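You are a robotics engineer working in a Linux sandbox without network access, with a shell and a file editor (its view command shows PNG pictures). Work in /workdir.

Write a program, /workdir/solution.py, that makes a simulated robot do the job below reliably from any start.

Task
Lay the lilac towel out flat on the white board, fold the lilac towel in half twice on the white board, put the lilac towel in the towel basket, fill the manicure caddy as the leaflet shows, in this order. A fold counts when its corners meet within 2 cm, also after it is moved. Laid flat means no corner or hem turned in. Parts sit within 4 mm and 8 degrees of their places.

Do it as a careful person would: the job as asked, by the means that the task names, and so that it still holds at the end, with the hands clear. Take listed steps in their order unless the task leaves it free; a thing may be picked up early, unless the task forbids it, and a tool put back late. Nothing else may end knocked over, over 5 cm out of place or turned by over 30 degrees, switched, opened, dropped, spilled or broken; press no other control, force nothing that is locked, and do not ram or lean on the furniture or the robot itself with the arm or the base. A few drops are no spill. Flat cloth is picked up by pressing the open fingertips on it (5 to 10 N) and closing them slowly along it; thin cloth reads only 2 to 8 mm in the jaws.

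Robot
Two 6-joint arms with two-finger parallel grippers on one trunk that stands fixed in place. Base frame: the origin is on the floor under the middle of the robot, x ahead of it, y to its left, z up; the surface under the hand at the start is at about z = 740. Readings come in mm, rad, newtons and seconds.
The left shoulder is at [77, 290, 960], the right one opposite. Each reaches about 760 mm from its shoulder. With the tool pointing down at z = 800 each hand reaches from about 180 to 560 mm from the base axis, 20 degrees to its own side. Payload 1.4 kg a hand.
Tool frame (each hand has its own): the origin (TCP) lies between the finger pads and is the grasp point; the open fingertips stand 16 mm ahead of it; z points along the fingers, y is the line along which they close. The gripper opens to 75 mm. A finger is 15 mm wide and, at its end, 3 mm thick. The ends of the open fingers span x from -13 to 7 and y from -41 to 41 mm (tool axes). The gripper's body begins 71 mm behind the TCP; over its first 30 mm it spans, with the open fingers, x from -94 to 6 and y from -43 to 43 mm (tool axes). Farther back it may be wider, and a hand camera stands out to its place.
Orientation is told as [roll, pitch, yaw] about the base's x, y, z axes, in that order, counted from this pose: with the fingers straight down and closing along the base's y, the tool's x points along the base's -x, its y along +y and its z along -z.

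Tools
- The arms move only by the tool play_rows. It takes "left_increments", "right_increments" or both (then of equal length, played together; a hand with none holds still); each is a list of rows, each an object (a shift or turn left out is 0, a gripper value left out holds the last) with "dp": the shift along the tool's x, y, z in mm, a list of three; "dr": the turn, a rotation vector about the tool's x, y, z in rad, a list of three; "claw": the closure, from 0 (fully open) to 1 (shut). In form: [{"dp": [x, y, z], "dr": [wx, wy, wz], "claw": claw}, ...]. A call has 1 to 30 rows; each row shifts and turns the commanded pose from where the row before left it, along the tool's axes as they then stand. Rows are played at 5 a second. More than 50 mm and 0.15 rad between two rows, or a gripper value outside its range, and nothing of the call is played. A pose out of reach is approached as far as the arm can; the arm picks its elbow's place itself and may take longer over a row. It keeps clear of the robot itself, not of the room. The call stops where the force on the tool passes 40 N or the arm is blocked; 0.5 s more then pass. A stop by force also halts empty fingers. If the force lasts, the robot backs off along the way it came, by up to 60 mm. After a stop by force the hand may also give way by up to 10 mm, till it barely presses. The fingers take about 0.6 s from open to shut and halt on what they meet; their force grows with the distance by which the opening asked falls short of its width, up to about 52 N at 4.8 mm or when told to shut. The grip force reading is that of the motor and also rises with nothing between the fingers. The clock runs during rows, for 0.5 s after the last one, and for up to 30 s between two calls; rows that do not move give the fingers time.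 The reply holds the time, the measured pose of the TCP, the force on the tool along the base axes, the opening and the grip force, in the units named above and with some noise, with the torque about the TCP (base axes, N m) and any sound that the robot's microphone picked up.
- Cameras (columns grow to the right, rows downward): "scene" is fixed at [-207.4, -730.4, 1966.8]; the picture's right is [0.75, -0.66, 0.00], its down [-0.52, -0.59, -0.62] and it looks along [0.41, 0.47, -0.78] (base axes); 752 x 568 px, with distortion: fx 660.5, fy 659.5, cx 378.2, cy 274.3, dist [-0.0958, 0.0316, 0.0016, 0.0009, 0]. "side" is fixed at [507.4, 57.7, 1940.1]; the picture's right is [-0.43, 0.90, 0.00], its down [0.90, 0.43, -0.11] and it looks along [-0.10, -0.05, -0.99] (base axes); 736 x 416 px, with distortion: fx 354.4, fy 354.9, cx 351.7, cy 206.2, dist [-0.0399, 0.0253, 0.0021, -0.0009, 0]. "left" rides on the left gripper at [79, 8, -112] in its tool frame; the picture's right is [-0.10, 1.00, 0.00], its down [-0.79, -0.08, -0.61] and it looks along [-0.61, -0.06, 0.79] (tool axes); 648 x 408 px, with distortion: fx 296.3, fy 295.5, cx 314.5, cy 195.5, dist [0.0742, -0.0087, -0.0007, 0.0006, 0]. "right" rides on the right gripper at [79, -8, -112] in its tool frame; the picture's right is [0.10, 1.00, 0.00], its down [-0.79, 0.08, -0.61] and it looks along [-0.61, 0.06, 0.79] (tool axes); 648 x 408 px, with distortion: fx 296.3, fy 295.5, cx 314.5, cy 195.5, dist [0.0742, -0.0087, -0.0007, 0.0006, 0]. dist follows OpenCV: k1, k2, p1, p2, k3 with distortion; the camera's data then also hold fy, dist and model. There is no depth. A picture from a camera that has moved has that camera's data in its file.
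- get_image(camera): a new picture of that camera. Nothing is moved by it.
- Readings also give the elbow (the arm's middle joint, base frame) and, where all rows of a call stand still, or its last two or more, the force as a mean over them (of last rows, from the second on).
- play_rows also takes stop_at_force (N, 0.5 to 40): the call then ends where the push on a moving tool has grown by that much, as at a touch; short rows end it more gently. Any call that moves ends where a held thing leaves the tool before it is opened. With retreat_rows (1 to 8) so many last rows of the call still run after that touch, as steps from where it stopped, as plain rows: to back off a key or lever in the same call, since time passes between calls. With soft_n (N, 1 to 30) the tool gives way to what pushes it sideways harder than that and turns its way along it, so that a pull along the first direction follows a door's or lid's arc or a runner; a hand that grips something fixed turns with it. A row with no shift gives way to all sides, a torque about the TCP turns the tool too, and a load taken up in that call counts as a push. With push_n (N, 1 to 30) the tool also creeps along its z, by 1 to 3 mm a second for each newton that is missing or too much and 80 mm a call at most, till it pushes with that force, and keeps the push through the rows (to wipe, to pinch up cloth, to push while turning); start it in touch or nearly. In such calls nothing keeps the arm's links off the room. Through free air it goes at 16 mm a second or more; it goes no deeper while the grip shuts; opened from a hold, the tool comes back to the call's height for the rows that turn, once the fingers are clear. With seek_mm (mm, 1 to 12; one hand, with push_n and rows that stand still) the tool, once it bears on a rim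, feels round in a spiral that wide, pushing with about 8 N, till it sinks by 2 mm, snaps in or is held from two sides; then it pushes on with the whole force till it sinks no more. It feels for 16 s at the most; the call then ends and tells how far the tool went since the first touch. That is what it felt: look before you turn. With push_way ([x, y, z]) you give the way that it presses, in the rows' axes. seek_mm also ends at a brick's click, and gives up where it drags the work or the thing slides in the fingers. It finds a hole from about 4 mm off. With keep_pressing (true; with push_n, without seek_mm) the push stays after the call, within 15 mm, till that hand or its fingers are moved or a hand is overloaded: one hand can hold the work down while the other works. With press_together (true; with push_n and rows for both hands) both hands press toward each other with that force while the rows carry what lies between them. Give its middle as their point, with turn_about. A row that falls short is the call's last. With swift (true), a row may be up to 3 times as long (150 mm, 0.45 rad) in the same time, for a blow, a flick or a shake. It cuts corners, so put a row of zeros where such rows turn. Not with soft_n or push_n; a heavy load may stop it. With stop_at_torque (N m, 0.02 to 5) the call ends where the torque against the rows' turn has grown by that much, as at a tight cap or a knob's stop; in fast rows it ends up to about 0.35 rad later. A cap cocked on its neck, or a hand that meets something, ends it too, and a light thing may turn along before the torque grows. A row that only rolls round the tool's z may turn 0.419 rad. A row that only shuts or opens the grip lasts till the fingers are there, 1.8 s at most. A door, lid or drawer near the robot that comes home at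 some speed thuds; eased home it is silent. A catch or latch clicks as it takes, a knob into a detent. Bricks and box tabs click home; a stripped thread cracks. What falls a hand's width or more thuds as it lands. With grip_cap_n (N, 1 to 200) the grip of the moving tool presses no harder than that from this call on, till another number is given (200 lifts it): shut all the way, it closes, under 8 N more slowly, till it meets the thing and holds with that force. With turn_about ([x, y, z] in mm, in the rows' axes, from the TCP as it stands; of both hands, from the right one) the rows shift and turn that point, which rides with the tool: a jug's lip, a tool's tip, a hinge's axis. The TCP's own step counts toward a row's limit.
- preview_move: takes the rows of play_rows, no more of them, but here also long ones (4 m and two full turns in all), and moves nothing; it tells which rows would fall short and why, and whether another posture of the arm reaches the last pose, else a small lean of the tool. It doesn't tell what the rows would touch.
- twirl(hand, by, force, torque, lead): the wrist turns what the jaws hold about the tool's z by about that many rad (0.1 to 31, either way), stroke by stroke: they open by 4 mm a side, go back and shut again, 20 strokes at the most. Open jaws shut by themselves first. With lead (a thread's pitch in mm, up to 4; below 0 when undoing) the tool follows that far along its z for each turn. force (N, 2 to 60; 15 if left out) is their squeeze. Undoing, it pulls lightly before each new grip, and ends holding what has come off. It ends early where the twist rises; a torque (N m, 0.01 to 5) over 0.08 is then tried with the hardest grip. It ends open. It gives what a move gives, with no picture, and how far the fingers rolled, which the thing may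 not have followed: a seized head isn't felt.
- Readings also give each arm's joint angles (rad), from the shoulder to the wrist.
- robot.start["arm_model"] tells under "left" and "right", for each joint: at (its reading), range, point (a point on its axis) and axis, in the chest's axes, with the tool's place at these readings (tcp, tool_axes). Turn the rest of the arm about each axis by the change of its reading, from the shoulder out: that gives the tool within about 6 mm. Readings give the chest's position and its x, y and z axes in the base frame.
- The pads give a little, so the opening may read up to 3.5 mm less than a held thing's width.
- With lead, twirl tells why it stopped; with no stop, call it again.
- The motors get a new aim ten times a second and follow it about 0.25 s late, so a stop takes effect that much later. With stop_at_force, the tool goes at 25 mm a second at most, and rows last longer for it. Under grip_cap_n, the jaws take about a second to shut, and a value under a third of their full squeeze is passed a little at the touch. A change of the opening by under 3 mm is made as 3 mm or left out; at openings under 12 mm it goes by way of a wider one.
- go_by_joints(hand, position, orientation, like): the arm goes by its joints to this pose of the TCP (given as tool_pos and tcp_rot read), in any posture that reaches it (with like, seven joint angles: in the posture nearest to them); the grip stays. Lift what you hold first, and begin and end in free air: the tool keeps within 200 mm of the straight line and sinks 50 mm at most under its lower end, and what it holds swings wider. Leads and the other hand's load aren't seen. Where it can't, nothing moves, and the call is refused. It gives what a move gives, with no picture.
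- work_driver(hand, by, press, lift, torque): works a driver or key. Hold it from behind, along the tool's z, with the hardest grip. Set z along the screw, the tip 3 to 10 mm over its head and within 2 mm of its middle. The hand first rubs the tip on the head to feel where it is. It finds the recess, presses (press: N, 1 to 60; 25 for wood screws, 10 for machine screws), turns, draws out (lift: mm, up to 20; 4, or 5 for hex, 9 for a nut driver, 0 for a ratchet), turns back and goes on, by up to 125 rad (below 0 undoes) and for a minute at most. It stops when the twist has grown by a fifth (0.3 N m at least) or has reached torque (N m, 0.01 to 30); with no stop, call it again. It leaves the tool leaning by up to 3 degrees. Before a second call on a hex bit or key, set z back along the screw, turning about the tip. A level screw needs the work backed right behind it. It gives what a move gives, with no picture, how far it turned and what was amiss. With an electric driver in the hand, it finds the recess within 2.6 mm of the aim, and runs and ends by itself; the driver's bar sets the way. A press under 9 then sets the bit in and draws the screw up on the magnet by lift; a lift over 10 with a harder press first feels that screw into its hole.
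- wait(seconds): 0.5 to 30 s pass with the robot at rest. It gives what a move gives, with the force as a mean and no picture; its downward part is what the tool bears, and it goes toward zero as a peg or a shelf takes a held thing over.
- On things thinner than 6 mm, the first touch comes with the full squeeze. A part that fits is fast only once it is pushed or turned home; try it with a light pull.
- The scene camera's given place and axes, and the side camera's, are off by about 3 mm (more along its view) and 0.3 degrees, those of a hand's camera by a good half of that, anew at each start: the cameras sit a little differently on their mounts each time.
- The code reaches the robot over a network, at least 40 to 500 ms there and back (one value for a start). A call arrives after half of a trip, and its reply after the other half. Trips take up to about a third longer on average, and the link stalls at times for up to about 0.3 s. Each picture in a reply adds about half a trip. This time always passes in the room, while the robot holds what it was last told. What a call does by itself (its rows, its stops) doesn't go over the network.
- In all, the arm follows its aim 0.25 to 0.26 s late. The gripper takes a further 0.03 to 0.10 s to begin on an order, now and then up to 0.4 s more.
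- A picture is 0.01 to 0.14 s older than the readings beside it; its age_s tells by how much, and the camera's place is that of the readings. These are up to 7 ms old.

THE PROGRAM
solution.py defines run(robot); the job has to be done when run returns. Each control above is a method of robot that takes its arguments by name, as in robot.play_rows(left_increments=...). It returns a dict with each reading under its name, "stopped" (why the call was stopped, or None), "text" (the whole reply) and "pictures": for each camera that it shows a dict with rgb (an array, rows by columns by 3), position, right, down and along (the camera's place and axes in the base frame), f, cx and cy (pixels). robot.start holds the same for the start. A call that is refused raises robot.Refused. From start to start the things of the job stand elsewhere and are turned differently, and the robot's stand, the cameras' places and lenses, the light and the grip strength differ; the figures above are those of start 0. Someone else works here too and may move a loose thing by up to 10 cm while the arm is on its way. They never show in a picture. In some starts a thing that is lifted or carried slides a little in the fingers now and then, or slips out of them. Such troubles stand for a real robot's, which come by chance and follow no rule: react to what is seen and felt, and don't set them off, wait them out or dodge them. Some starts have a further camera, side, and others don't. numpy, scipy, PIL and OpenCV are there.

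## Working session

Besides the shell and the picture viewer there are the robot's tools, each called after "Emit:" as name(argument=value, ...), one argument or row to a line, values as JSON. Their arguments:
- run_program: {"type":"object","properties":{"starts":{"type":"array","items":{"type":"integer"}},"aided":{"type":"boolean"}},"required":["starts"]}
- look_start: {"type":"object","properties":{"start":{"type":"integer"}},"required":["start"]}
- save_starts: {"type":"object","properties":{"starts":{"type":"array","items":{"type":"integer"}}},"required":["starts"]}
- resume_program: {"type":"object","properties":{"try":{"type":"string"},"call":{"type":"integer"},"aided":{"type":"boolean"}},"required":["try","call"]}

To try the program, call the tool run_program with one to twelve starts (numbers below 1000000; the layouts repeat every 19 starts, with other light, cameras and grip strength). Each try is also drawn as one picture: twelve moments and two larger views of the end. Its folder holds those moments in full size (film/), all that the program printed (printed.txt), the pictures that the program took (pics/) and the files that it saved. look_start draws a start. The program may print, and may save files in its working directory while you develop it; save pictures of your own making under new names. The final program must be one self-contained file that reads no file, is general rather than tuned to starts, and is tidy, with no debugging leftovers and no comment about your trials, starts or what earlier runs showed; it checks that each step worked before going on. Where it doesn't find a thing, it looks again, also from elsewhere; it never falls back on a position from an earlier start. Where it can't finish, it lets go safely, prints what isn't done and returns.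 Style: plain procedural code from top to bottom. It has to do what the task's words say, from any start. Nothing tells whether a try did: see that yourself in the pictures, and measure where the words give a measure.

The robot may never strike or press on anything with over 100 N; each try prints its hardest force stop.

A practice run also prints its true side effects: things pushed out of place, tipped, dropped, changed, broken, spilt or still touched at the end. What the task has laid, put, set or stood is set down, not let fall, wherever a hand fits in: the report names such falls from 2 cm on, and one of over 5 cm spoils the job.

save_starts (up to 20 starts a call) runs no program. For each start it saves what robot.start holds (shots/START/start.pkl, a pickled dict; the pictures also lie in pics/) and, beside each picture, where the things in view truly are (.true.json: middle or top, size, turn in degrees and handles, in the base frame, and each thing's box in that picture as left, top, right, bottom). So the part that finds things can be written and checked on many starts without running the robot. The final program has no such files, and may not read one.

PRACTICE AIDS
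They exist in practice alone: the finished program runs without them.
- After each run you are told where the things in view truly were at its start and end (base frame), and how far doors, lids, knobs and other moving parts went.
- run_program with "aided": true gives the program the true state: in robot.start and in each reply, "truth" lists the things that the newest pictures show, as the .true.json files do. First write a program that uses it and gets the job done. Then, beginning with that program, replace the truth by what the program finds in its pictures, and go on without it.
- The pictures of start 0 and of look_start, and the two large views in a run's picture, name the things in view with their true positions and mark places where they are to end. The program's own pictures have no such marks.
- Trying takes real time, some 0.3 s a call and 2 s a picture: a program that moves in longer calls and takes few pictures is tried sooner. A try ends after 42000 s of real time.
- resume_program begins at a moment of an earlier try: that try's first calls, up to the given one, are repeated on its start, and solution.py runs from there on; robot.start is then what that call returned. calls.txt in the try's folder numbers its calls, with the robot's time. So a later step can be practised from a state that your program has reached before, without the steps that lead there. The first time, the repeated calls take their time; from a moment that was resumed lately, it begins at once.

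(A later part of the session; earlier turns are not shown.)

```bash
cd /workdir; cat src/10_head.py src/20_kin.py src/30_cam.py
```

```text
"""Flatten, fold and put away the lilac towel, then fill the manicure caddy.

Lengths are in mm, angles in rad, places in the base frame. The hand cameras do the seeing. The white
board and the caddy have known shapes, so every picture of them also corrects the arms' readings.
"""
from types import SimpleNamespace

import cv2
import numpy as np
from scipy import ndimage
from scipy.spatial.transform import Rotation

HANDS = ("left", "right")
SIDE = {"left": 1.0, "right": -1.0}
OTHER = {"left": "right", "right": "left"}
UP = np.array([0.0, 0.0, 1.0])

TABLE_Z = 740.0
BOARD_Z = 745.0
BOARD_SIZE = np.array([360.0, 440.0])
BASKET_SIZE = np.array([280.0, 240.0])
BASKET_RIM = 784.0
SHELF_TOP = 876.0
SHELF_SIZE = np.array([304.0, 900.0])


class GiveUp(Exception):
    """A step cannot be finished."""


# ---------------------------------------------------------------- geometry and the arms' kinematics

UPPER_ARM, FOREARM, FOREARM_BEND, WRIST_LINK = 264.0, 252.2, 0.2397, 74.0
TOOL_OFFSET = np.array([44.0, 0.0, 166.3])
JOINT_LOW = np.array([-2.5, -1.0, 0.50, -1.45, -1.45, -1.98])
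JOINT_HIGH = np.array([2.5, 2.0, 2.90, 1.48, 1.45, 1.98])
JOINT_STIFFNESS = np.array([80.0, 80.0, 80.0, 10.0, 10.0, 10.0])
JOINT_DRAG = np.radians([0.2, 0.85, 0.5, 0.6, 0.4, 0.3])
FINGERTIP = np.array([4.0, 0.0, 16.0])


def unit(v):
    v = np.asarray(v, float)
    return v / (np.linalg.norm(v, axis=-1, keepdims=True) + 1e-12)


def norm(v):
    return np.linalg.norm(v, axis=-1)


def wrap(angle):
    return (angle + np.pi) % (2 * np.pi) - np.pi


def heading(angle):
    return np.stack([np.cos(angle), np.sin(angle)], -1)


def bearing(v):
    return np.arctan2(v[..., 1], v[..., 0])


def at_height(xy, z):
    xy = np.asarray(xy, float)[..., :2]
    return np.concatenate([xy, np.broadcast_to(np.asarray(z, float), xy.shape[:-1])[..., None]], -1)


def turn(axis, angle):
    """Rotation matrices about the x, y or z axis (0, 1, 2)."""
    angle = np.asarray(angle, float)
    i, j = (axis + 1) % 3, (axis + 2) % 3
    m = np.zeros(angle.shape + (3, 3))
    m[..., axis, axis] = 1
    m[..., i, i] = m[..., j, j] = np.cos(angle)
    m[..., j, i] = np.sin(angle)
    m[..., i, j] = -m[..., j, i]
    return m


def rot_of(vector):
    return cv2.Rodrigues(np.asarray(vector, float))[0]


def vec_of(matrix):
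    return Rotation.from_matrix(matrix).as_rotvec()


def tool_axes(yaw, pitch):
    """Fingers down and closing level, leaning forward by pitch, facing the way yaw."""
    return turn(2, yaw) @ turn(1, np.pi - np.asarray(pitch, float))


def arm_base(hand):
    return np.array([60.0, 300.0 * SIDE[hand], 960.0])


def azimuth(hand, place):
    return bearing(np.asarray(place)[..., :2] - arm_base(hand)[:2])


def chain(hand, q):
    """The tool's place and axes, and a point on and the direction of each joint's axis."""
    plane = turn(2, q[0])
    tilt = np.cumsum(q[1:4])
    shoulder = arm_base(hand) + 20.0 * plane[:, 0]
    elbow = shoulder + UPPER_ARM * plane @ turn(1, tilt[0])[:, 2]
    wrist = elbow + FOREARM * plane @ turn(1, tilt[1] - FOREARM_BEND)[:, 2]
    link = plane @ turn(1, tilt[2])
    cross = wrist + WRIST_LINK * link[:, 2]
    axes = link @ turn(0, q[4]) @ turn(2, q[5])
    points = np.array([arm_base(hand), shoulder, elbow, wrist, cross, cross])
    ways = np.array([UP, plane[:, 1], plane[:, 1], plane[:, 1], link[:, 0], axes[:, 2]])
    return cross + axes @ TOOL_OFFSET, axes, points, ways


def joints_for(hand, place, axes):
    """Joint angles for tool poses; a pose that is too far gives a straight elbow."""
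    cross = place - axes @ TOOL_OFFSET - arm_base(hand)
    swing = bearing(cross)
    m = turn(2, -swing) @ axes
    tilt = np.arctan2(m[..., 0, 2], m[..., 2, 2]) % (2 * np.pi)
    out = norm(cross[..., :2]) - 20.0 - WRIST_LINK * np.sin(tilt)
    high = cross[..., 2] - WRIST_LINK * np.cos(tilt)
    bend = np.arccos(np.clip((out ** 2 + high ** 2 - UPPER_ARM ** 2 - FOREARM ** 2) / (2 * UPPER_ARM * FOREARM), -1, 1))
    shoulder = np.arctan2(out, high) - np.arctan2(FOREARM * np.sin(bend), UPPER_ARM + FOREARM * np.cos(bend))
    elbow = bend + FOREARM_BEND
    return np.stack([swing, shoulder, elbow, tilt - shoulder - elbow, -np.arcsin(np.clip(m[..., 1, 2], -1, 1)),
                     np.arctan2(m[..., 1, 0], m[..., 1, 1])], -1)


def joint_room(q):
    """How far the joints are from their ends; below zero is out of reach."""
    return np.minimum(q - JOINT_LOW, JOINT_HIGH - q).min(-1)


def read_pose(reply, hand):
    axes = Rotation.from_euler("xyz", reply[hand + "_tcp_rot"]).as_matrix() @ tool_axes(0.0, 0.0)
    return np.array(reply[hand + "_tool_pos"], float), axes


# ---------------------------------------------------------------- cameras and self-calibration
#
# One Kalman filter holds, for each arm, joint offsets (6), sag of shoulder and elbow (2), a shift of
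# its foot (3), the camera's seat (6) and the play that the joints have at present (6), and then
# x, y and yaw of the board and of the caddy.

ARM_SIGMA = np.r_[np.radians([0.7, 1.5, 1.5, 2.5, 1.5, 1.2, 0.5, 0.5]), 7.0, 3.0, 3.0,
                  [1.2] * 3, [0.003] * 3, np.radians([0.15, 0.15, 0.2, 0.3, 0.3, 0.3])]
SLOT = {"left": slice(0, 23), "right": slice(23, 46), "board": slice(46, 49), "caddy": slice(49, 52)}
FINGER_PARTS = (np.array([[8, -1, 17], [-8, -1, 17], [8, 3, 17], [8, 8, -15], [-32, -1, -12], [8, -1, -15]], float),
                np.array([[8, 8, -15], [-32, -1, -12], [8, -1, -15], [7, 27, -52], [7, 28, -70], [-50, -1, -36],
                          [-50, -1, -70], [-50, 28, -70]], float))
PALM = np.array([[x, y, z] for x in (-20, 8) for y in (-45, 45) for z in (-59, -100)], float)


def true_joints(st, hand, q, belief=None):
    x = (st.belief if belief is None else belief)[SLOT[hand]]
    forearm = np.sin(q[1] + q[2] - FOREARM_BEND)
    sag = np.array([0, x[6] * (np.sin(q[1]) + forearm - 1.5), x[7] * (forearm - 0.9), 0, 0, 0])
    return q + x[:6] + sag + x[17:] * np.exp(-norm(q - st.seen_at[hand]) / 0.8)


def true_pose(st, hand, q, belief=None):
    place, axes = chain(hand, true_joints(st, hand, q, belief))[:2]
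    return place + (st.belief if belief is None else belief)[SLOT[hand]][8:11], axes


def joints_to_read(st, hand, place, axes):
    """The joint readings at which the tool truly has this pose."""
    q = joints_for(hand, place - st.belief[SLOT[hand]][8:11], axes)
    middle = q.reshape(-1, 6).mean(0)
    return q - (true_joints(st, hand, middle) - middle)


def seat_camera(st, view, belief=None):
    """The view with its camera where the calibration puts it."""
    x = (st.belief if belief is None else belief)[SLOT[view.name]]
    place, axes = true_pose(st, view.name, view.q, belief)
    own = st.camera[view.name]
    return SimpleNamespace(**{**vars(view), "place": place + axes @ (own.place + x[11:14]), "tool": place,
                              "tool_axes": axes, "axes": axes @ rot_of(x[14:17]) @ own.axes})


def raw_view(name, picture):
    u, _, vt = np.linalg.svd(np.array([picture["right"], picture["down"], picture["along"]], float).T)
    lens = np.array([[picture["f"], 0, picture["cx"]], [0, picture.get("fy", picture["f"]), picture["cy"]], [0, 0, 1.0]])
    return SimpleNamespace(name=name, rgb=np.asarray(picture["rgb"]), place=np.array(picture["position"], float),
                           axes=u @ vt, lens=lens, dist=np.array(picture.get("dist", np.zeros(5)), float))


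def finger_mask(st, hand, width):
    """The part of a hand's picture that its own gripper leaves free."""
    own = st.camera[hand]
    free = np.ones(own.rgb.shape[:2], np.uint8)
    for part in [PALM] + [(part + [0, width / 2, 0]) * [1, side, 1] for part in FINGER_PARTS for side in (-1, 1)]:
        cv2.fillConvexPoly(free, cv2.convexHull(np.int32(project(own, part))), 0)
    return cv2.erode(free, np.ones((7, 7), np.uint8))


def hide_arm(st, view, hand):
    """Leave out of a view what this arm covers."""
    place, axes = pose_now(st, hand)
    joints = chain(hand, joints_now(st, hand))[2]
    centres, radii = balls(place, axes, st.reply[hand + "_grip_width"])
    centres = np.concatenate([centres] + [np.linspace(joints[i], joints[i + 1], 9) for i in (1, 2, 3)])
    radii = np.r_[radii + 10, np.full(27, 60.0)]
    depths = (centres - view.place) @ view.axes[:, 2]
    for pixel, depth, radius in zip(project(view, centres), depths, radii):
        if depth > radius:
            cv2.circle(view.free, (int(pixel[0]), int(pixel[1])), int(1.15 * view.lens[0, 0] * radius / depth), 0, -1)


def past_shelf(eye, points):
    """Whether the lines of sight from eye down through these points miss the robot's own shelf."""
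    way = points - eye
    level = eye + way * ((SHELF_TOP - eye[..., 2]) / np.minimum(way[..., 2], -1e-6))[..., None]
    return (eye[..., 2] < SHELF_TOP) | (np.abs(level[..., :2]) > SHELF_SIZE / 2 + 3).any(-1)


def make_view(st, name, picture):
    view = raw_view(name, picture)
    view.soft = cv2.GaussianBlur(view.rgb.astype(np.float32), (0, 0), 0.7) + 3.0
    view.free = np.ones(view.rgb.shape[:2], np.uint8)
    if name in HANDS:
        axes = view.axes @ st.camera[name].axes.T
        view.q = joints_for(name, view.place - axes @ st.camera[name].place, axes)
        view.free = finger_mask(st, name, st.reply[name + "_grip_width"])
        view = seat_camera(st, view)
    pixels = np.stack(np.meshgrid(*[np.arange(0, size + 7, 8) for size in view.free.shape[::-1]]), -1)
    clear = past_shelf(view.place, view.place + rays(view, pixels)).astype(np.uint8)
    view.free &= cv2.erode(np.kron(clear, np.ones((8, 8), np.uint8)), np.ones((9, 9), np.uint8))[:len(view.free), :view.free.shape[1]]
    for hand in HANDS:
        if hand != name:
            hide_arm(st, view, hand)
    return view


def look(st, name):
    return make_view(st, name, st.robot.get_image(camera=name)["pictures"][name])


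def project(view, points):
    local = (np.asarray(points, float) - view.place) @ view.axes
    depth = np.maximum(local[..., 2], 1.0)
    x, y = local[..., 0] / depth, local[..., 1] / depth
    k1, k2, p1, p2, k3 = view.dist
    r2 = np.minimum(x * x + y * y, 2.2)
    gain = 1 + r2 * (k1 + r2 * (k2 + r2 * k3))
    u = view.lens[0, 0] * (x * gain + 2 * p1 * x * y + p2 * (r2 + 2 * x * x)) + view.lens[0, 2]
    v = view.lens[1, 1] * (y * gain + p1 * (r2 + 2 * y * y) + 2 * p2 * x * y) + view.lens[1, 2]
    return np.clip(np.stack([u, v], -1), -5000, 5000)


def rays(view, pixels):
    pixels = np.asarray(pixels, float)
    flat = cv2.undistortPointsIter(pixels.reshape(-1, 1, 2), view.lens, view.dist, None, None, (3, 20, 1e-7))
    return (at_height(flat.reshape(-1, 2), 1.0) @ view.axes.T).reshape(pixels.shape[:-1] + (3,))


def on_level(view, pixels, z):
    way = rays(view, pixels)
    return view.place + way * ((z - view.place[2]) / way[..., 2])[..., None]


def sample(image, pixels):
    """The image's values at these pixels; zero outside the picture."""
    flat = pixels.reshape(-1, 2).astype(np.float32)
    rows = -(-len(flat) // 1024)
    grid = np.resize(flat, (rows, 1024, 2))
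    values = cv2.remap(image.astype(np.float32), grid[..., 0], grid[..., 1], cv2.INTER_LINEAR)
    return values.reshape((-1,) + image.shape[2:])[:len(flat)].reshape(pixels.shape[:-1] + image.shape[2:])


def in_sight(view, pixels):
    return sample(view.free, pixels) > 0.99


def level_grid(low, high, step, z):
    """Points on a level; the first index runs along x, the second along y."""
    x, y = np.meshgrid(np.arange(low[0], high[0], step), np.arange(low[1], high[1], step), indexing="ij")
    return np.stack([x, y, np.full_like(x, z)], -1)


def placed(pose, points):
    """Points of a thing that stands at pose (x, y, yaw), in the base frame."""
    return np.asarray(points, float) @ turn(2, pose[2]).T + [pose[0], pose[1], 0.0]


def local_to(pose, points):
    return (np.asarray(points, float)[..., :2] - pose[:2]) @ turn(2, pose[2])[:2, :2]


def pose_of(st, thing):
    return st.belief[SLOT[thing]].copy()


def set_pose(st, thing, pose, spread):
    """Take a thing's pose as newly found, to within spread."""
    slot = SLOT[thing]
    st.belief[slot] = pose
    st.doubt[slot, :] = st.doubt[:, slot] = 0
    st.doubt[slot, slot] = np.diag(np.array([spread, spread, spread / 200]) ** 2)


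def loosen(st, thing, spread):
    st.doubt[SLOT[thing], SLOT[thing]] += np.diag(np.array([spread, spread, spread / 200]) ** 2)


def register(st, view, thing, find_edges, reaches, least):
    """Fit the calibration and the thing's pose to its edges in a hand's picture.

    find_edges(view, pose, reach) gives points of the thing, the pixels where its edges were found within
    reach of them, and the edges' normals. Returns the view as corrected, or None if they do not fit.
    """
    hand = view.name
    play = np.arange(SLOT[hand].stop - 6, SLOT[hand].stop)
    kept = np.ones(len(st.belief))
    kept[play] = 0.8 * np.exp(-norm(view.q - st.seen_at[hand]) / 0.8)
    prior, doubt = st.belief * kept, st.doubt * np.outer(kept, kept)
    doubt[play, play] += ARM_SIGMA[17:] ** 2 * (1 - kept[play] ** 2)
    seen_before, st.seen_at[hand] = st.seen_at[hand], view.q
    used = np.r_[SLOT[hand], SLOT[thing]]
    steps = np.r_[ARM_SIGMA, 1.0, 1.0, 0.005] * 0.01
    belief, trust = prior.copy(), np.linalg.inv(doubt)

    def pixels(guess, points):
        return project(seat_camera(st, view, guess), placed(guess[SLOT[thing]], points))

    for reach in reaches:
        points, found, normals = find_edges(seat_camera(st, view, belief), belief[SLOT[thing]], reach)
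        if len(points) < least:
            st.seen_at[hand] = seen_before
            return None
        now = pixels(belief, points)
        slope = np.zeros((len(points), len(belief)))
        for index, step in zip(used, steps):
            slope[:, index] = ((pixels(belief + step * (np.arange(len(belief)) == index), points) - now) * normals).sum(1) / step
        miss = ((found - now) * normals).sum(1)
        change = np.zeros(len(belief))
        for scale in (reach, reach / 2, reach / 4, reach / 6):
            left = miss - slope @ change
            weight = 1 / (1 + (left / max(scale, 0.6)) ** 2) ** 2 * min(1.0, 25 / len(points)) / 0.5 ** 2
            gained = trust + slope.T @ (slope * weight[:, None])
            change = np.linalg.solve(gained, slope.T @ (weight * miss) + trust @ (prior - belief))
        belief += change
    fits = np.abs(miss - slope @ change) < 1.2
    if fits.sum() < least or fits.mean() < 0.6 or (belief - prior) @ trust @ (belief - prior) > 45:
        st.seen_at[hand] = seen_before
        return None
    st.belief, st.doubt = belief, np.linalg.inv(gained)
    return seat_camera(st, view)


def edge_profiles(view, points, along, outward, reach):
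    """Lines of pixels across a modelled edge, running outward: middles, normals, offsets and pixels."""
    middle = project(view, points)
    way = unit(project(view, points + along) - middle)
    normals = np.stack([-way[:, 1], way[:, 0]], -1)
    normals *= np.sign(((project(view, points + outward) - middle) * normals).sum(1))[:, None]
    offsets = np.arange(-reach - 3, reach + 3.1, 0.5)
    return middle, normals, offsets, middle[:, None] + offsets[None, :, None] * normals[:, None]


def step_offset(profiles, offsets, best, span):
    """Where each profile makes its step, within the window of span samples that starts at best."""
    window = np.take_along_axis(profiles, best[:, None] + np.arange(span + 1), 1)
    share = np.clip((window - window[:, :1]) / (window[:, -1:] - window[:, :1] + 1e-9), 0, 1)
    return offsets[best + span] - 0.5 * (share.sum(1) - 0.5)


# ---------------------------------------------------------------- the white board

def warmth(colours):
    """Low on the board and the towel, high on wood."""
    return np.log((colours[..., 0] + 1e-3) / (colours[..., 2] + 1e-3))


def lilac(colours):
    """About zero on white, grey and wood, high on the towel."""
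    return np.log((colours[..., 0] + 1) * (colours[..., 2] + 1) / (colours[..., 1] + 1) ** 2)


def rectangle(size):
    return np.array([[1, 1], [-1, 1], [-1, -1], [1, -1]]) * np.asarray(size) / 2


def board_edges(view, pose, reach):
    corners = at_height(rectangle(BOARD_SIZE), BOARD_Z)
    points = np.concatenate([np.linspace(a, b, 70)[1:-1] for a, b in zip(corners, np.roll(corners, -1, 0))])
    along = np.repeat(unit(np.roll(corners, -1, 0) - corners), 68, 0) @ turn(2, pose[2]).T
    middle, normals, offsets, lines = edge_profiles(view, placed(pose, points), along, np.cross(along, UP), reach)
    colours, free = sample(view.soft, lines), in_sight(view, lines)
    warm, blue, span = warmth(colours), colours[..., 2], 12
    rise = warm[:, span:] - warm[:, :-span]
    rise *= free[:, span:] & free[:, :-span] & (blue[:, :-span] > np.maximum(85, 1.15 * blue[:, span:]))
    rise *= (warm[:, :-span] < 0.5) & (colours[:, :-span, 1] > 0.97 * blue[:, :-span]) & (colours[:, span:, 0] > 60)
    best, good = rise.argmax(1), rise.max(1) > 0.25
    offset = step_offset(blue, offsets, best, span)
    return points[good], (middle + offset[:, None] * normals)[good], normals[good]


def best_rectangle(score, grid, size, bands, yaws):
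    """The pose of a rectangle that best fits a map. bands: (from, to, weight), by distance outside its outline."""
    step = grid[1, 0, 0] - grid[0, 0, 0]
    half = int((norm(size) / 2 + 30) / step)
    offsets = level_grid([-half * step] * 2, [(half + 0.5) * step] * 2, step, 0.0)
    best = (-np.inf, None)
    for yaw in yaws:
        outside = (np.abs(local_to(np.array([0, 0, yaw]), offsets)) - np.asarray(size) / 2).max(-1)
        kernel = np.zeros(outside.shape, np.float32)
        for low, high, weight in bands:
            band = (outside >= low) & (outside < high)
            kernel[band] = weight / band.sum()
        fit = cv2.filter2D(score.astype(np.float32), -1, kernel, borderType=cv2.BORDER_CONSTANT)
        cell = np.unravel_index(fit.argmax(), fit.shape)
        best = max(best, (fit[cell], np.r_[grid[cell][:2], yaw]), key=lambda item: item[0])
    return best


def find_board(st, views):
    """Search these views for the board; True if it is there."""
    grid = level_grid((100, -520), (900, 520), 5.0, BOARD_Z)
    votes, count = np.zeros(grid.shape[:2]), np.zeros(grid.shape[:2])
    for view in views:
        pixels = project(view, grid)
        colours, free = sample(view.soft, pixels), in_sight(view, pixels)
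        warm, light = warmth(colours), colours[..., 0] > 0.45 * np.percentile(view.soft[..., 0], 97)
        vote = free * light * np.clip((0.47 - warm) / 0.08, -1, 1) * np.where(lilac(colours) > 0.16, 0.02, 1)
        votes, count = votes + vote, count + np.abs(vote)
    fit, pose = best_rectangle(votes / np.maximum(count, 1), grid, BOARD_SIZE, ((-35, -5, 1), (5, 30, -1)), np.radians(np.arange(-42, 43, 3)))
    if fit > 0.7:
        set_pose(st, "board", pose, 10.0)
    return fit > 0.7


def look_at_board(st, hand):
    """A picture by this hand, its camera's pose corrected by the board's edges where they show."""
    view = look(st, hand)
    fitted = register(st, view, "board", board_edges, (28, 12, 5, 3), 40)
    st.board_seen = fitted is not None
    return fitted or view
```

```bash
cd /workdir; cat src/40_move.py src/50_outline.py
```

```text
# ---------------------------------------------------------------- room for the hands

BODY_BALLS = np.array([[85, 0, -119, 31], [45, 0, -110, 22], [-44, 0, -166, 45], [-44, 0, -120, 40]]
                      + [[x, y, -88, 24] for x in (-16, -72) for y in (-32, 0, 32)], float)
FINGER_BALLS = np.array([[-3, 1, 6, 9], [-8, 2, -10, 14], [-14, 3, -28, 20], [-8, 12, -56, 17], [-34, 12, -56, 17]], float)


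def balls(place, axes, width, fingers=True):
    """Centres and radii of balls that fill the hand at these poses."""
    parts = [BODY_BALLS] + [(FINGER_BALLS + [0, width / 2, 0, 0]) * [1, side, 1, 1] for side in (-1, 1) if fingers]
    parts = np.concatenate(parts)
    return place[..., None, :] + parts[:, :3] @ np.swapaxes(axes, -1, -2), parts[:, 3]


def block(pose, size, top, rim=0.0):
    """An upright prism to keep clear of: a rectangle with a rounded rim about it."""
    return SimpleNamespace(pose=np.asarray(pose, float), size=np.asarray(size, float), top=top, rim=rim)


def gap_to(thing, centres, radii):
    beside = norm(np.maximum(np.abs(local_to(thing.pose, centres)) - thing.size / 2, 0)) - thing.rim
    above = centres[..., 2] - thing.top
    return (np.hypot(np.maximum(beside, 0), np.maximum(above, 0)) + np.minimum(np.maximum(beside, above), 0) - radii).min(-1)


def round_the_board(st):
    """Blocks for what stands about the board: the robot's shelf, the bottles, the leaflet and the basket or, once seen, its walls."""
    board, (far, side) = pose_of(st, "board"), BOARD_SIZE / 2
    parts = [(board, (0, side + 320), (900, 600), 838), (board, (far + 230, side + 50), (400, 640), 1010)]
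    if st.basket is None:
        parts.append((board, (0, -side - 310), (900, 600), BASKET_RIM + 4))
    else:
        parts += [(st.basket, way * (BASKET_SIZE / 2 - 8), np.where(way, 20, BASKET_SIZE), BASKET_RIM + 4) for way in np.r_[np.eye(2), -np.eye(2)]]
    return [block([0, 0, 0], SHELF_SIZE, SHELF_TOP + 15, 18)] + [block([*placed(pose, [*place, 0])[:2], pose[2]], size, top)
                                                                 for pose, place, size, top in parts]


def in_the_way(st, hand):
    """The blocks about the board, and one for the other hand while that holds the towel."""
    centres = balls(*pose_now(st, OTHER[hand]), 40.0)[0]
    middle = (centres.min(0) + centres.max(0)) / 2
    other = block([*middle[:2], 0], np.ptp(centres, axis=0)[:2], centres[:, 2].max() + 60, 45)
    return [other] * (OTHER[hand] in st.grips) + round_the_board(st)


def clearance(place, axes, width, things):
    """The smallest gap between the hand and these things, the table and the robot's own stand."""
    centres, radii = balls(place, axes, width)
    stand = [block([0, 0, 0], SHELF_SIZE, SHELF_TOP), block([0, 0, 0], (0, 0), 2000, 70)]
    stand += [block([*arm_base(hand)[:2], 0], (0, 0), 1040, 70) for hand in HANDS]
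    body, body_radii = balls(place, axes, width, fingers=False)
    gaps = [gap_to(thing, centres, radii) for thing in things + stand] + [(body[..., 2] - body_radii).min(-1) - BOARD_Z]
    return np.min(gaps, 0)


def arms_apart(st, poses):
    """The room to spare between the two arms when the hands have these poses."""
    (a, a_radii), (b, b_radii) = [balls(*poses[hand], 40.0) for hand in HANDS]
    joints = [chain(hand, joints_to_read(st, hand, *poses[hand]))[2] for hand in HANDS]
    left, right = [np.linspace(points[1:4], points[2:5], 9).reshape(-1, 3) for points in joints]
    return min((norm(a[:, None] - b) - a_radii[:, None] - b_radii).min() - 15, norm(left[:, None] - right).min() - 150)


def reachable(st, hand, place, axes):
    return joint_room(joints_to_read(st, hand, place, axes))


# ---------------------------------------------------------------- moving the arms

def joints_now(st, hand):
    return joints_for(hand, *read_pose(st.reply, hand))


def pose_now(st, hand):
    return true_pose(st, hand, joints_now(st, hand))


def claw_for(width):
    return float(np.clip(1 - width / 75.0, 0, 1))


def play(st, aims, widths=None, **options):
    """Play aims in joint space, one a row. widths: for a hand, the openings that it takes along the way."""
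    for first in range(0, len(next(iter(aims.values()))), 30):
        rows = {}
        for hand, path in aims.items():
            place, axes = chain(hand, st.aim[hand])[:2]
            rows[hand + "_increments"] = []
            for index in range(first, min(first + 30, len(path))):
                st.aim[hand] = path[index]
                new_place, new_axes = chain(hand, path[index])[:2]
                row = {"dp": (axes.T @ (new_place - place)).tolist(), "dr": vec_of(axes.T @ new_axes).tolist()}
                if hand in (widths or {}):
                    row["claw"] = claw_for(np.broadcast_to(widths[hand], len(path))[index])
                rows[hand + "_increments"].append(row)
                place, axes = new_place, new_axes
        st.reply = st.robot.play_rows(**rows, **options)
        if st.reply["stopped"] or "out of reach" in st.reply["text"]:
            for hand in aims:
                st.aim[hand], st.adrift[hand] = joints_now(st, hand), True
            return False
    return True


def follow(st, paths, speed=45.0, widths=None, **options):
    """Move along paths in joint space, of equal length; each joint's aim leads it by its drag."""
    aims, effort = {}, 0.0
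    for hand, path in paths.items():
        moves = np.diff(np.concatenate([[joints_now(st, hand)], path]), axis=0)
        led = np.clip(path + JOINT_DRAG * np.tanh(moves * len(path) / 0.01), JOINT_LOW - 0.02, JOINT_HIGH + 0.02)
        aims[hand] = np.concatenate([[st.aim[hand]], led])
        places, axes = zip(*[chain(hand, q)[:2] for q in aims[hand]])
        turns = norm(vec_of(np.swapaxes(axes[:-1], 1, 2) @ np.array(axes[1:])))
        effort = np.maximum(effort, np.maximum(norm(np.diff(places, axis=0)) / speed, turns / 0.13))
    done = np.r_[0, np.cumsum(effort + 1e-6)]
    count = int(np.ceil(done[-1] + min(2.5, done[-1]) + 0.5))
    pace = np.minimum(np.minimum((np.arange(count) + 1) / 2, (count - np.arange(count) - 0.5) / 3.5), 1)
    marks = np.cumsum(pace) * done[-1] / pace.sum()
    return play(st, {hand: np.stack([np.interp(marks, done, joint) for joint in path.T], -1)
                     for hand, path in aims.items()}, widths, **options)


def through(st, hand, poses):
    """A path in joint space on straight lines through true poses, from where the hand is."""
    poses, shares = [pose_now(st, hand)] + list(poses), np.linspace(0, 1, 13)[1:]
    path = []
    for (start, start_axes), (end, end_axes) in zip(poses, poses[1:]):
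        first, last = joints_to_read(st, hand, start, start_axes), joints_to_read(st, hand, end, end_axes)
        swing = vec_of(start_axes.T @ end_axes)
        for share in shares:
            axes = start_axes @ rot_of(share * swing) if norm(swing) < 0.5 else true_pose(st, hand, first + share * (last - first))[1]
            path.append(joints_to_read(st, hand, start + share * (end - start), axes))
    return np.clip(path, JOINT_LOW, JOINT_HIGH)


def go(st, poses, speed=30.0, widths=None, **options):
    """Take hands on straight lines through their lists of poses."""
    return follow(st, {hand: through(st, hand, way) for hand, way in poses.items()}, speed, widths, **options)


def swing_to(st, goals, things, widths=None, speed=45.0):
    """Take hands to poses by their joints, by a higher way where the direct one passes too near these things."""
    paths = {}
    for hand, (place, axes) in goals.items():
        start, end = joints_now(st, hand), np.clip(joints_to_read(st, hand, place, axes), JOINT_LOW, JOINT_HIGH)
        best = (-np.inf, None)
        for rise in (0.0, 0.15, 0.3, 0.5, 0.7):
            shares = np.linspace(0, 1, 25)[1:, None]
            arch = np.minimum(1.6 * np.sin(np.pi * shares), 1) * rise * np.array([0, -1, 0.25, 0.4, 0, 0])
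            path = np.clip(start + shares * (end - start) + arch, JOINT_LOW, JOINT_HIGH)
            places, turned = map(np.array, zip(*[true_pose(st, hand, q) for q in path]))
            gaps = np.minimum(clearance(places, turned, 75.0, things), places[:, 2] - 790)
            spare = min((gaps - np.minimum(25, np.linspace(gaps[0], gaps[-1], len(gaps)) - 3)).min(), 0)
            best = max(best, (spare, path), key=lambda item: item[0])
        paths[hand] = best[1]
    arrived = follow(st, paths, speed, widths)
    for hand in goals:
        if arrived and st.adrift[hand]:
            anchor(st, hand)
    return arrived


def anchor(st, hand):
    """After a stop the commanded pose is only roughly known: set it anew."""
    place, axes = chain(hand, st.aim[hand])[:2]
    angles = Rotation.from_matrix(axes @ tool_axes(0.0, 0.0).T).as_euler("xyz")
    try:
        st.reply = st.robot.go_by_joints(hand=hand, position=place.tolist(), orientation=angles.tolist(),
                                         like=st.reply[hand + "_joint angles"])
        st.adrift[hand] = bool(st.reply["stopped"])
    except st.robot.Refused:
        pass


def settle(st, goals, within=2.0, tries=3):
    """Close in on true poses, joint by joint, against the joints' drag."""
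    for _ in range(tries):
        aims = {}
        for hand, (place, axes) in goals.items():
            now, now_axes = pose_now(st, hand)
            if norm(now - place) > within or norm(vec_of(now_axes.T @ axes)) > 0.01 * within:
                q, wanted = joints_now(st, hand), joints_to_read(st, hand, place, axes)
                way = np.sign(wanted - q) * (np.abs(wanted - q) > 0.0008 * within)
                lead = np.clip(way * (st.aim[hand] - q), 0.6 * JOINT_DRAG, 1.6 * JOINT_DRAG)
                aims[hand] = np.clip(q + 0.8 * (wanted - q) + way * lead, JOINT_LOW - 0.03, JOINT_HIGH + 0.03)
        if not aims:
            return True
        shift_aims(st, aims)
    return all(norm(pose_now(st, hand)[0] - place) <= within for hand, (place, _) in goals.items())


def shift_aims(st, aims, widths=None, rows=3):
    """Bring the aims straight to these joint angles."""
    rows = max(rows, *[int(np.abs(aim - st.aim[hand]).sum() / 0.09) + 1 for hand, aim in aims.items()])
    return play(st, {hand: np.linspace(st.aim[hand], aim, rows + 1)[1:] for hand, aim in aims.items()}, widths)


def tip_pose(tip, axes):
    return tip - axes @ FINGERTIP, axes


def tip_now(st, hand):
    place, axes = pose_now(st, hand)
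    return place + axes @ FINGERTIP


def least_costly(st, hand, tip, axes, cost, things, width, room=0.05):
    """Of these axes, the least costly with which the fingertips get to tip: (cost, pose), or (inf, None)."""
    place = tip - axes @ FINGERTIP
    q = joints_to_read(st, hand, place, axes)
    cost = np.where(joint_room(q) > room, cost + np.maximum(0.85 - q[:, 2], 0), np.inf)
    fit = np.isfinite(cost)
    cost[fit] += np.where(clearance(place[fit], axes[fit], width, things) > 5, 0, np.inf)
    best = cost.argmin()
    return cost[best], (place[best], axes[best]) if np.isfinite(cost[best]) else None


def leaning(st, hand, tip, axes, things, width=5.0):
    """The pose nearest to these axes that has the fingertips at tip, or as near to it as the arm reaches."""
    spin, lean = [grid.ravel() for grid in np.meshgrid(np.arange(-12, 13) * 0.15, np.arange(-10, 29) * 0.05)]
    facing = turn(2, azimuth(hand, tip))
    choices = facing @ turn(1, -lean) @ facing.T @ turn(2, spin) @ axes
    easy = arm_base(hand) + 400 * turn(2, azimuth(hand, pose_of(st, "board")))[:, 0]
    for share in np.linspace(0, 1, 21):
        pose = least_costly(st, hand, tip + share * (easy - tip) * [1, 1, 0], choices, np.abs(lean) + 1.5 * np.abs(spin), things, width)[1]
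        if pose is not None:
            return pose
    raise GiveUp("the arm does not get there")


def pressing(hand, q, force):
    """The aim at which an arm that is held at q pushes with this force at its fingertips."""
    place, axes, points, ways = chain(hand, q)
    torques = np.cross(ways, place + axes @ FINGERTIP - points) @ force / 1000
    return q + torques / JOINT_STIFFNESS + 0.6 * JOINT_DRAG * np.tanh(torques / JOINT_STIFFNESS / JOINT_DRAG)


def set_jaws(st, widths, rows=1):
    """Open or shut the fingers, evenly over so many rows."""
    steps = {hand: np.linspace(st.reply[hand + "_grip_width"], width, rows + 1)[1:] for hand, width in widths.items()}
    tremble = np.array([0, 0, 0, 0, 0, 1e-3]) * ((rows - 1 - np.arange(rows)) % 2)[:, None]
    play(st, {hand: st.aim[hand] + tremble for hand in widths}, steps)


def park(st, hands):
    """Hands high and to the side, out of each other's way and of the cameras'."""
    spots = {hand: (np.array([290.0, 330.0 * SIDE[hand], 990.0]), tool_axes(0.0, 0.25)) for hand in hands}
    spots = {hand: spot for hand, spot in spots.items() if norm(pose_now(st, hand)[0] - spot[0]) > 40}
    if spots:
        swing_to(st, spots, round_the_board(st))


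def viewpoint(st, hand, points, things, distance=420.0, unlike=(), width=0.0):
    """A pose from which this hand's camera sees the points well: steeply, from about that distance."""
    random = np.random.default_rng(0)
    count, middle, own = 30000, points.mean(0), st.camera[hand]
    margin = cv2.erode(finger_mask(st, hand, width), np.ones((25, 25), np.uint8), borderValue=0)
    sight = unit(np.c_[random.normal(0, 0.6, (count, 2)), np.ones(count)])
    tried = np.c_[middle + sight * distance * random.uniform(0.7, 1.5, (count, 1)), random.uniform(-0.3, 0.9, count),
                  random.normal(0, 0.35, count), random.uniform(-1.8, 1.8, count)]
    for spread in (1.0, 1.0, 0.5, 0.0):
        camera = tried[:, :3]
        axes = tool_axes(azimuth(hand, camera), tried[:, 3]) @ turn(0, tried[:, 4]) @ turn(2, tried[:, 5])
        place = camera - axes @ own.place
        q = joints_to_read(st, hand, place, axes)
        fit = (joint_room(q) > 0.08) & (q[:, 2] > 0.8) & (place[:, 2] > 850)
        fit[fit] = clearance(place[fit], axes[fit], width, things) > 30
        if not fit.any():
            raise GiveUp("no pose to look from")
        place, axes, camera, q, tried = place[fit], axes[fit], camera[fit], q[fit], tried[fit]
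        local, away = (points - place[:, None]) @ axes, camera[:, None] - points
        seen = sample(margin, project(own, local)) * ((local - own.place) @ own.axes[:, 2] > 50)
        seen *= past_shelf(camera[:, None], points)
        score = (4 * seen.mean(1) - np.arccos(unit(away)[..., 2]).mean(1)
                 - np.abs(np.log(norm(away).mean(1) / distance)) - 0.1 * norm(q - joints_now(st, hand)))
        for other in unlike:
            score -= 2.0 * np.exp(-(norm(unit(camera - middle) - unit(other - middle)) / 0.3) ** 2)
        best = tried[np.argsort(-score)[:40]]
        tried = np.repeat(best, 50, 0)
        tried = np.r_[best, tried + spread * random.normal(size=tried.shape) * [30, 30, 30, 0.1, 0.1, 0.2]]
    return place[score.argmax()], axes[score.argmax()]


def board_points(st):
    return placed(pose_of(st, "board"), level_grid((-200, -240), (201, 241), 80, BOARD_Z).reshape(-1, 3))


def look_over(st, hand, points, views=(), distance=420.0):
    """Take the hand to where it sees these points, from a side that these views have not taken, and look."""
    things = in_the_way(st, hand)
    swing_to(st, {hand: viewpoint(st, hand, points, things, distance, [view.place for view in views])}, things, {hand: 0.0})
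    return look_at_board(st, hand)


def locate_board(st, views):
    """Find the board in these views, else in new ones of the table ahead."""
    for hand, ahead in (("left", 400.0), ("right", 400.0), ("left", 540.0), ("right", 540.0), (None, None)):
        if find_board(st, views):
            fitted = [register(st, seat_camera(st, view), "board", board_edges, (28, 12, 5, 3), 40)
                      for view in views if view.name in HANDS]
            if any(fitted) or hand is None:
                return
        else:
            set_pose(st, "board", (ahead or 0.0, 0.0, 0.0), 100.0)
        if hand:
            park(st, HANDS)
            things = round_the_board(st)
            views = views + [look(st, "scene")]
            swing_to(st, {hand: viewpoint(st, hand, board_points(st), things)}, things, {hand: 0.0})
            views.append(look(st, hand))
    raise GiveUp("the white board is not to be seen")
# ---------------------------------------------------------------- seeing the towel

TOWEL_LONG, TOWEL_SHORT = 366.0, 274.0
CLOTH_Z = 748.0
CELL = 2.0


def towel_map(st, view, z=CLOTH_Z):
    """The towel as this view shows it on a level about the board: its mask, what is in sight, and its shading."""
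    middle = pose_of(st, "board")[:2]
    grid = level_grid(middle - (320, 600), middle + (320, 380), CELL, z)
    pixels = project(view, grid)
    colours = sample(view.soft, pixels)
    seen = in_sight(view, pixels) & (unit(view.place - grid)[..., 2] > 0.35)
    score = cv2.GaussianBlur(lilac(colours), (0, 0), 0.7)
    cool = seen & (warmth(colours) < 0.45)
    near = cool & (np.abs(grid[..., 0] - middle[0]) < 220) & (grid[..., 1] < middle[1] + 230)
    mask = np.zeros(seen.shape, bool)
    if (score[near] > 0.2).sum() > 200:
        cloth = np.median(score[near & (score > 0.16)])
        labels, count = ndimage.label(ndimage.binary_opening(cool & (score > cloth - 0.17)))
        sizes = ndimage.sum(near, labels, np.arange(1, count + 1))
        mask = ndimage.binary_fill_holes(np.isin(labels, 1 + np.flatnonzero(sizes > 0.2 * sizes.max(initial=0))))
    return SimpleNamespace(grid=grid[..., :2], mask=mask, seen=seen, shade=np.log(colours.sum(-1) + 1), view=view,
                           area=mask.sum() * CELL ** 2)


def read_map(towel, layer, points):
    return sample(layer, ((np.asarray(points)[..., :2] - towel.grid[0, 0]) / CELL)[..., ::-1])


def outline(towel):
    """Points 2 mm apart round the towel, counterclockwise, and which of them are true edge, not the end of sight."""
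    fine = cv2.resize(cv2.GaussianBlur(towel.mask.astype(np.float32), (0, 0), 0.6), None, fx=2, fy=2) > 0.4
    contours = cv2.findContours(fine.astype(np.uint8), cv2.RETR_EXTERNAL, cv2.CHAIN_APPROX_NONE)[0]
    if not contours:
        return np.zeros((0, 2)), np.zeros(0, bool)
    points = towel.grid[0, 0] + (max(contours, key=len)[:, 0, ::-1] - 0.5) * CELL / 2
    points = ndimage.gaussian_filter1d(points, 1.5, axis=0, mode="wrap")
    if cv2.contourArea(points.astype(np.float32), True) < 0:
        points = points[::-1]
    run = np.r_[0, np.cumsum(norm(np.diff(points, axis=0)))]
    points = np.stack([np.interp(np.arange(0, run[-1], 2.0), run, column) for column in points.T], -1)
    return points, read_map(towel, ndimage.binary_erosion(towel.seen, iterations=2), points) > 0.9


def fit_line(points):
    middle = points.mean(0)
    way = np.linalg.svd(points - middle, full_matrices=False)[2][0]
    return middle, way * np.sign(way @ (points[-1] - points[0]))


def cross(a, b):
    return a[..., 0] * b[..., 1] - a[..., 1] * b[..., 0]


def towel_corners(towel):
    """The outline's corners: place, the ways and straight lengths of the two sides, and how like a hem's corner each is."""
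    points, real = outline(towel)
    if len(points) < 80:
        return []
    ahead, behind = np.roll(points, -13, 0) - points, np.roll(points, 13, 0) - points
    angle = (bearing(behind) - bearing(ahead)) % (2 * np.pi)
    corners = []
    for index in np.flatnonzero((angle == ndimage.minimum_filter1d(angle, 19, mode="wrap")) & (angle < 2.35) & real):
        lines, lengths = [], []
        for sense in (1, -1):
            chosen = (index + sense * np.arange(4, min(200, len(points) // 2))) % len(points)
            side, count = points[chosen], 12
            while count < len(side) and real[chosen[count]]:
                middle, way = fit_line(side[:count + 1])
                if np.abs(cross(side[:count + 1] - middle, way)).max() > 2.2 + 0.022 * count:
                    break
                count += 3
            lines.append((fit_line(side[:min(count, 28)]), fit_line(side[:count])[1]))
            lengths.append(2.0 * count + 6 if real[chosen[:9]].all() else 0.0)
        ((a, a_way), a_far), ((b, b_way), b_far) = lines
        place = a + a_way * cross(b - a, b_way) / (cross(a_way, b_way) + 1e-9)
        blunt = norm(points - place).min()
        if blunt > 14:
            place = points[index]
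        opening = (bearing(b_way) - bearing(a_way)) % (2 * np.pi)
        inside = place + np.arange(7, 46, 2.0)[:, None, None] * a_way + np.arange(7, 46, 2.0)[None, :, None] * b_way
        rough = np.percentile(norm(np.stack(np.gradient(read_map(towel, towel.shade, inside), 2.0), -1)), 95)
        flaws = ((opening - np.pi / 2) / 0.2) ** 2 + (max(blunt - 3, 0) / 4) ** 2 + (max(rough - 0.004, 0) / 0.008) ** 2
        flaws += sum((max(75 - length, 0) / 35) ** 2 for length in lengths)
        corners.append(SimpleNamespace(place=place, sides=np.array([a_far, b_far]), lengths=np.array(lengths), opening=opening,
                                       inward=unit(a_way + b_way), like=1 / (1 + flaws)))
    return corners


def corner_near(towel, place, within):
    """The place of the outline's corner that is nearest to this one, or None."""
    places = [corner.place for corner in towel_corners(towel) if corner.opening > 1.0 and norm(corner.place - place) < within]
    return min(places, key=lambda found: norm(found - place), default=None)


def see_towel(st, tries=3):
    """A map of the whole towel, from further places if the first picture does not show all of it."""
    views, best, points, misses = [], (0.0, None), board_points(st), 0
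    for hand in ("right", "left", "right", "left") if tries else ():
        park(st, [OTHER[hand]])
        loosen(st, "board", 1.0)
        view = look_over(st, hand, points, views)
        views.append(view)
        misses = (misses + 1) * (not st.board_seen)
        if misses == 2:
            locate_board(st, views)
            return see_towel(st, tries - 1)
        if misses and best[1] is None:
            continue
        towel = towel_map(st, view)
        if towel.area < 12000:
            points = board_points(st) - [0, 300 * (hand == "left"), 0]
            continue
        edge, real = outline(towel)
        best = max(best, (real.mean(), towel), key=lambda item: item[0])
        if best[0] > 0.98:
            break
        points = at_height(edge.mean(0) + (edge[::8] - edge.mean(0)) * 1.3, CLOTH_Z)
    if best[1] is None:
        raise GiveUp("the towel is not to be seen")
    return best[1]


def as_rectangle(st, view, size, z):
    """The towel's corners by (far, hand), if it lies squarely on the board as a smooth rectangle of this size."""
    towel, board = towel_map(st, view, z), pose_of(st, "board")
    edge = outline(towel)[0]
    if len(edge) < 80:
        return None
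    local = local_to(board, edge)
    tips = [(local @ way).argmax() for way in rectangle((2, 2))]
    sides = [edge[np.arange(a, b + len(edge) * (b < a)) % len(edge)] for a, b in zip(tips, np.roll(tips, -1))]
    if min(map(len, sides)) < 40:
        return None
    places = []
    for before, after in zip(sides[-1:] + sides[:-1], sides):
        (a, a_way), (b, b_way) = fit_line(before[-40:-6]), fit_line(after[6:40])
        places.append(a + a_way * cross(b - a, b_way) / (cross(a_way, b_way) + 1e-9))
    places = np.array(places)
    spans = local_to(board, places) - local_to(board, np.roll(places, -1, 0))
    flaws = {"area": abs(towel.area / np.prod(size) - 1) * size[0] / 13,
             "size": np.abs(norm(spans) - np.tile(size, 2)).max() / 21,
             "skew": abs(norm(places[0] - places[2]) - norm(places[1] - places[3])) / 42,
             "blunt": norm(places - edge[tips]).max() / 16,
             "bent": max(np.abs(cross(side - a, unit(b - a))).max() for side, a, b in zip(sides, places, np.roll(places, -1, 0))) / 18,
             "turned": np.abs(spans[1::2, 0]).max() / size[1] / 0.2,
             "off": (np.abs(local) / (BOARD_SIZE / 2 + 8)).max()}
    st.flaws = flaws
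    return dict(zip(((1, "left"), (0, "left"), (0, "right"), (1, "right")), places)) if max(flaws.values()) < 1 else None
```

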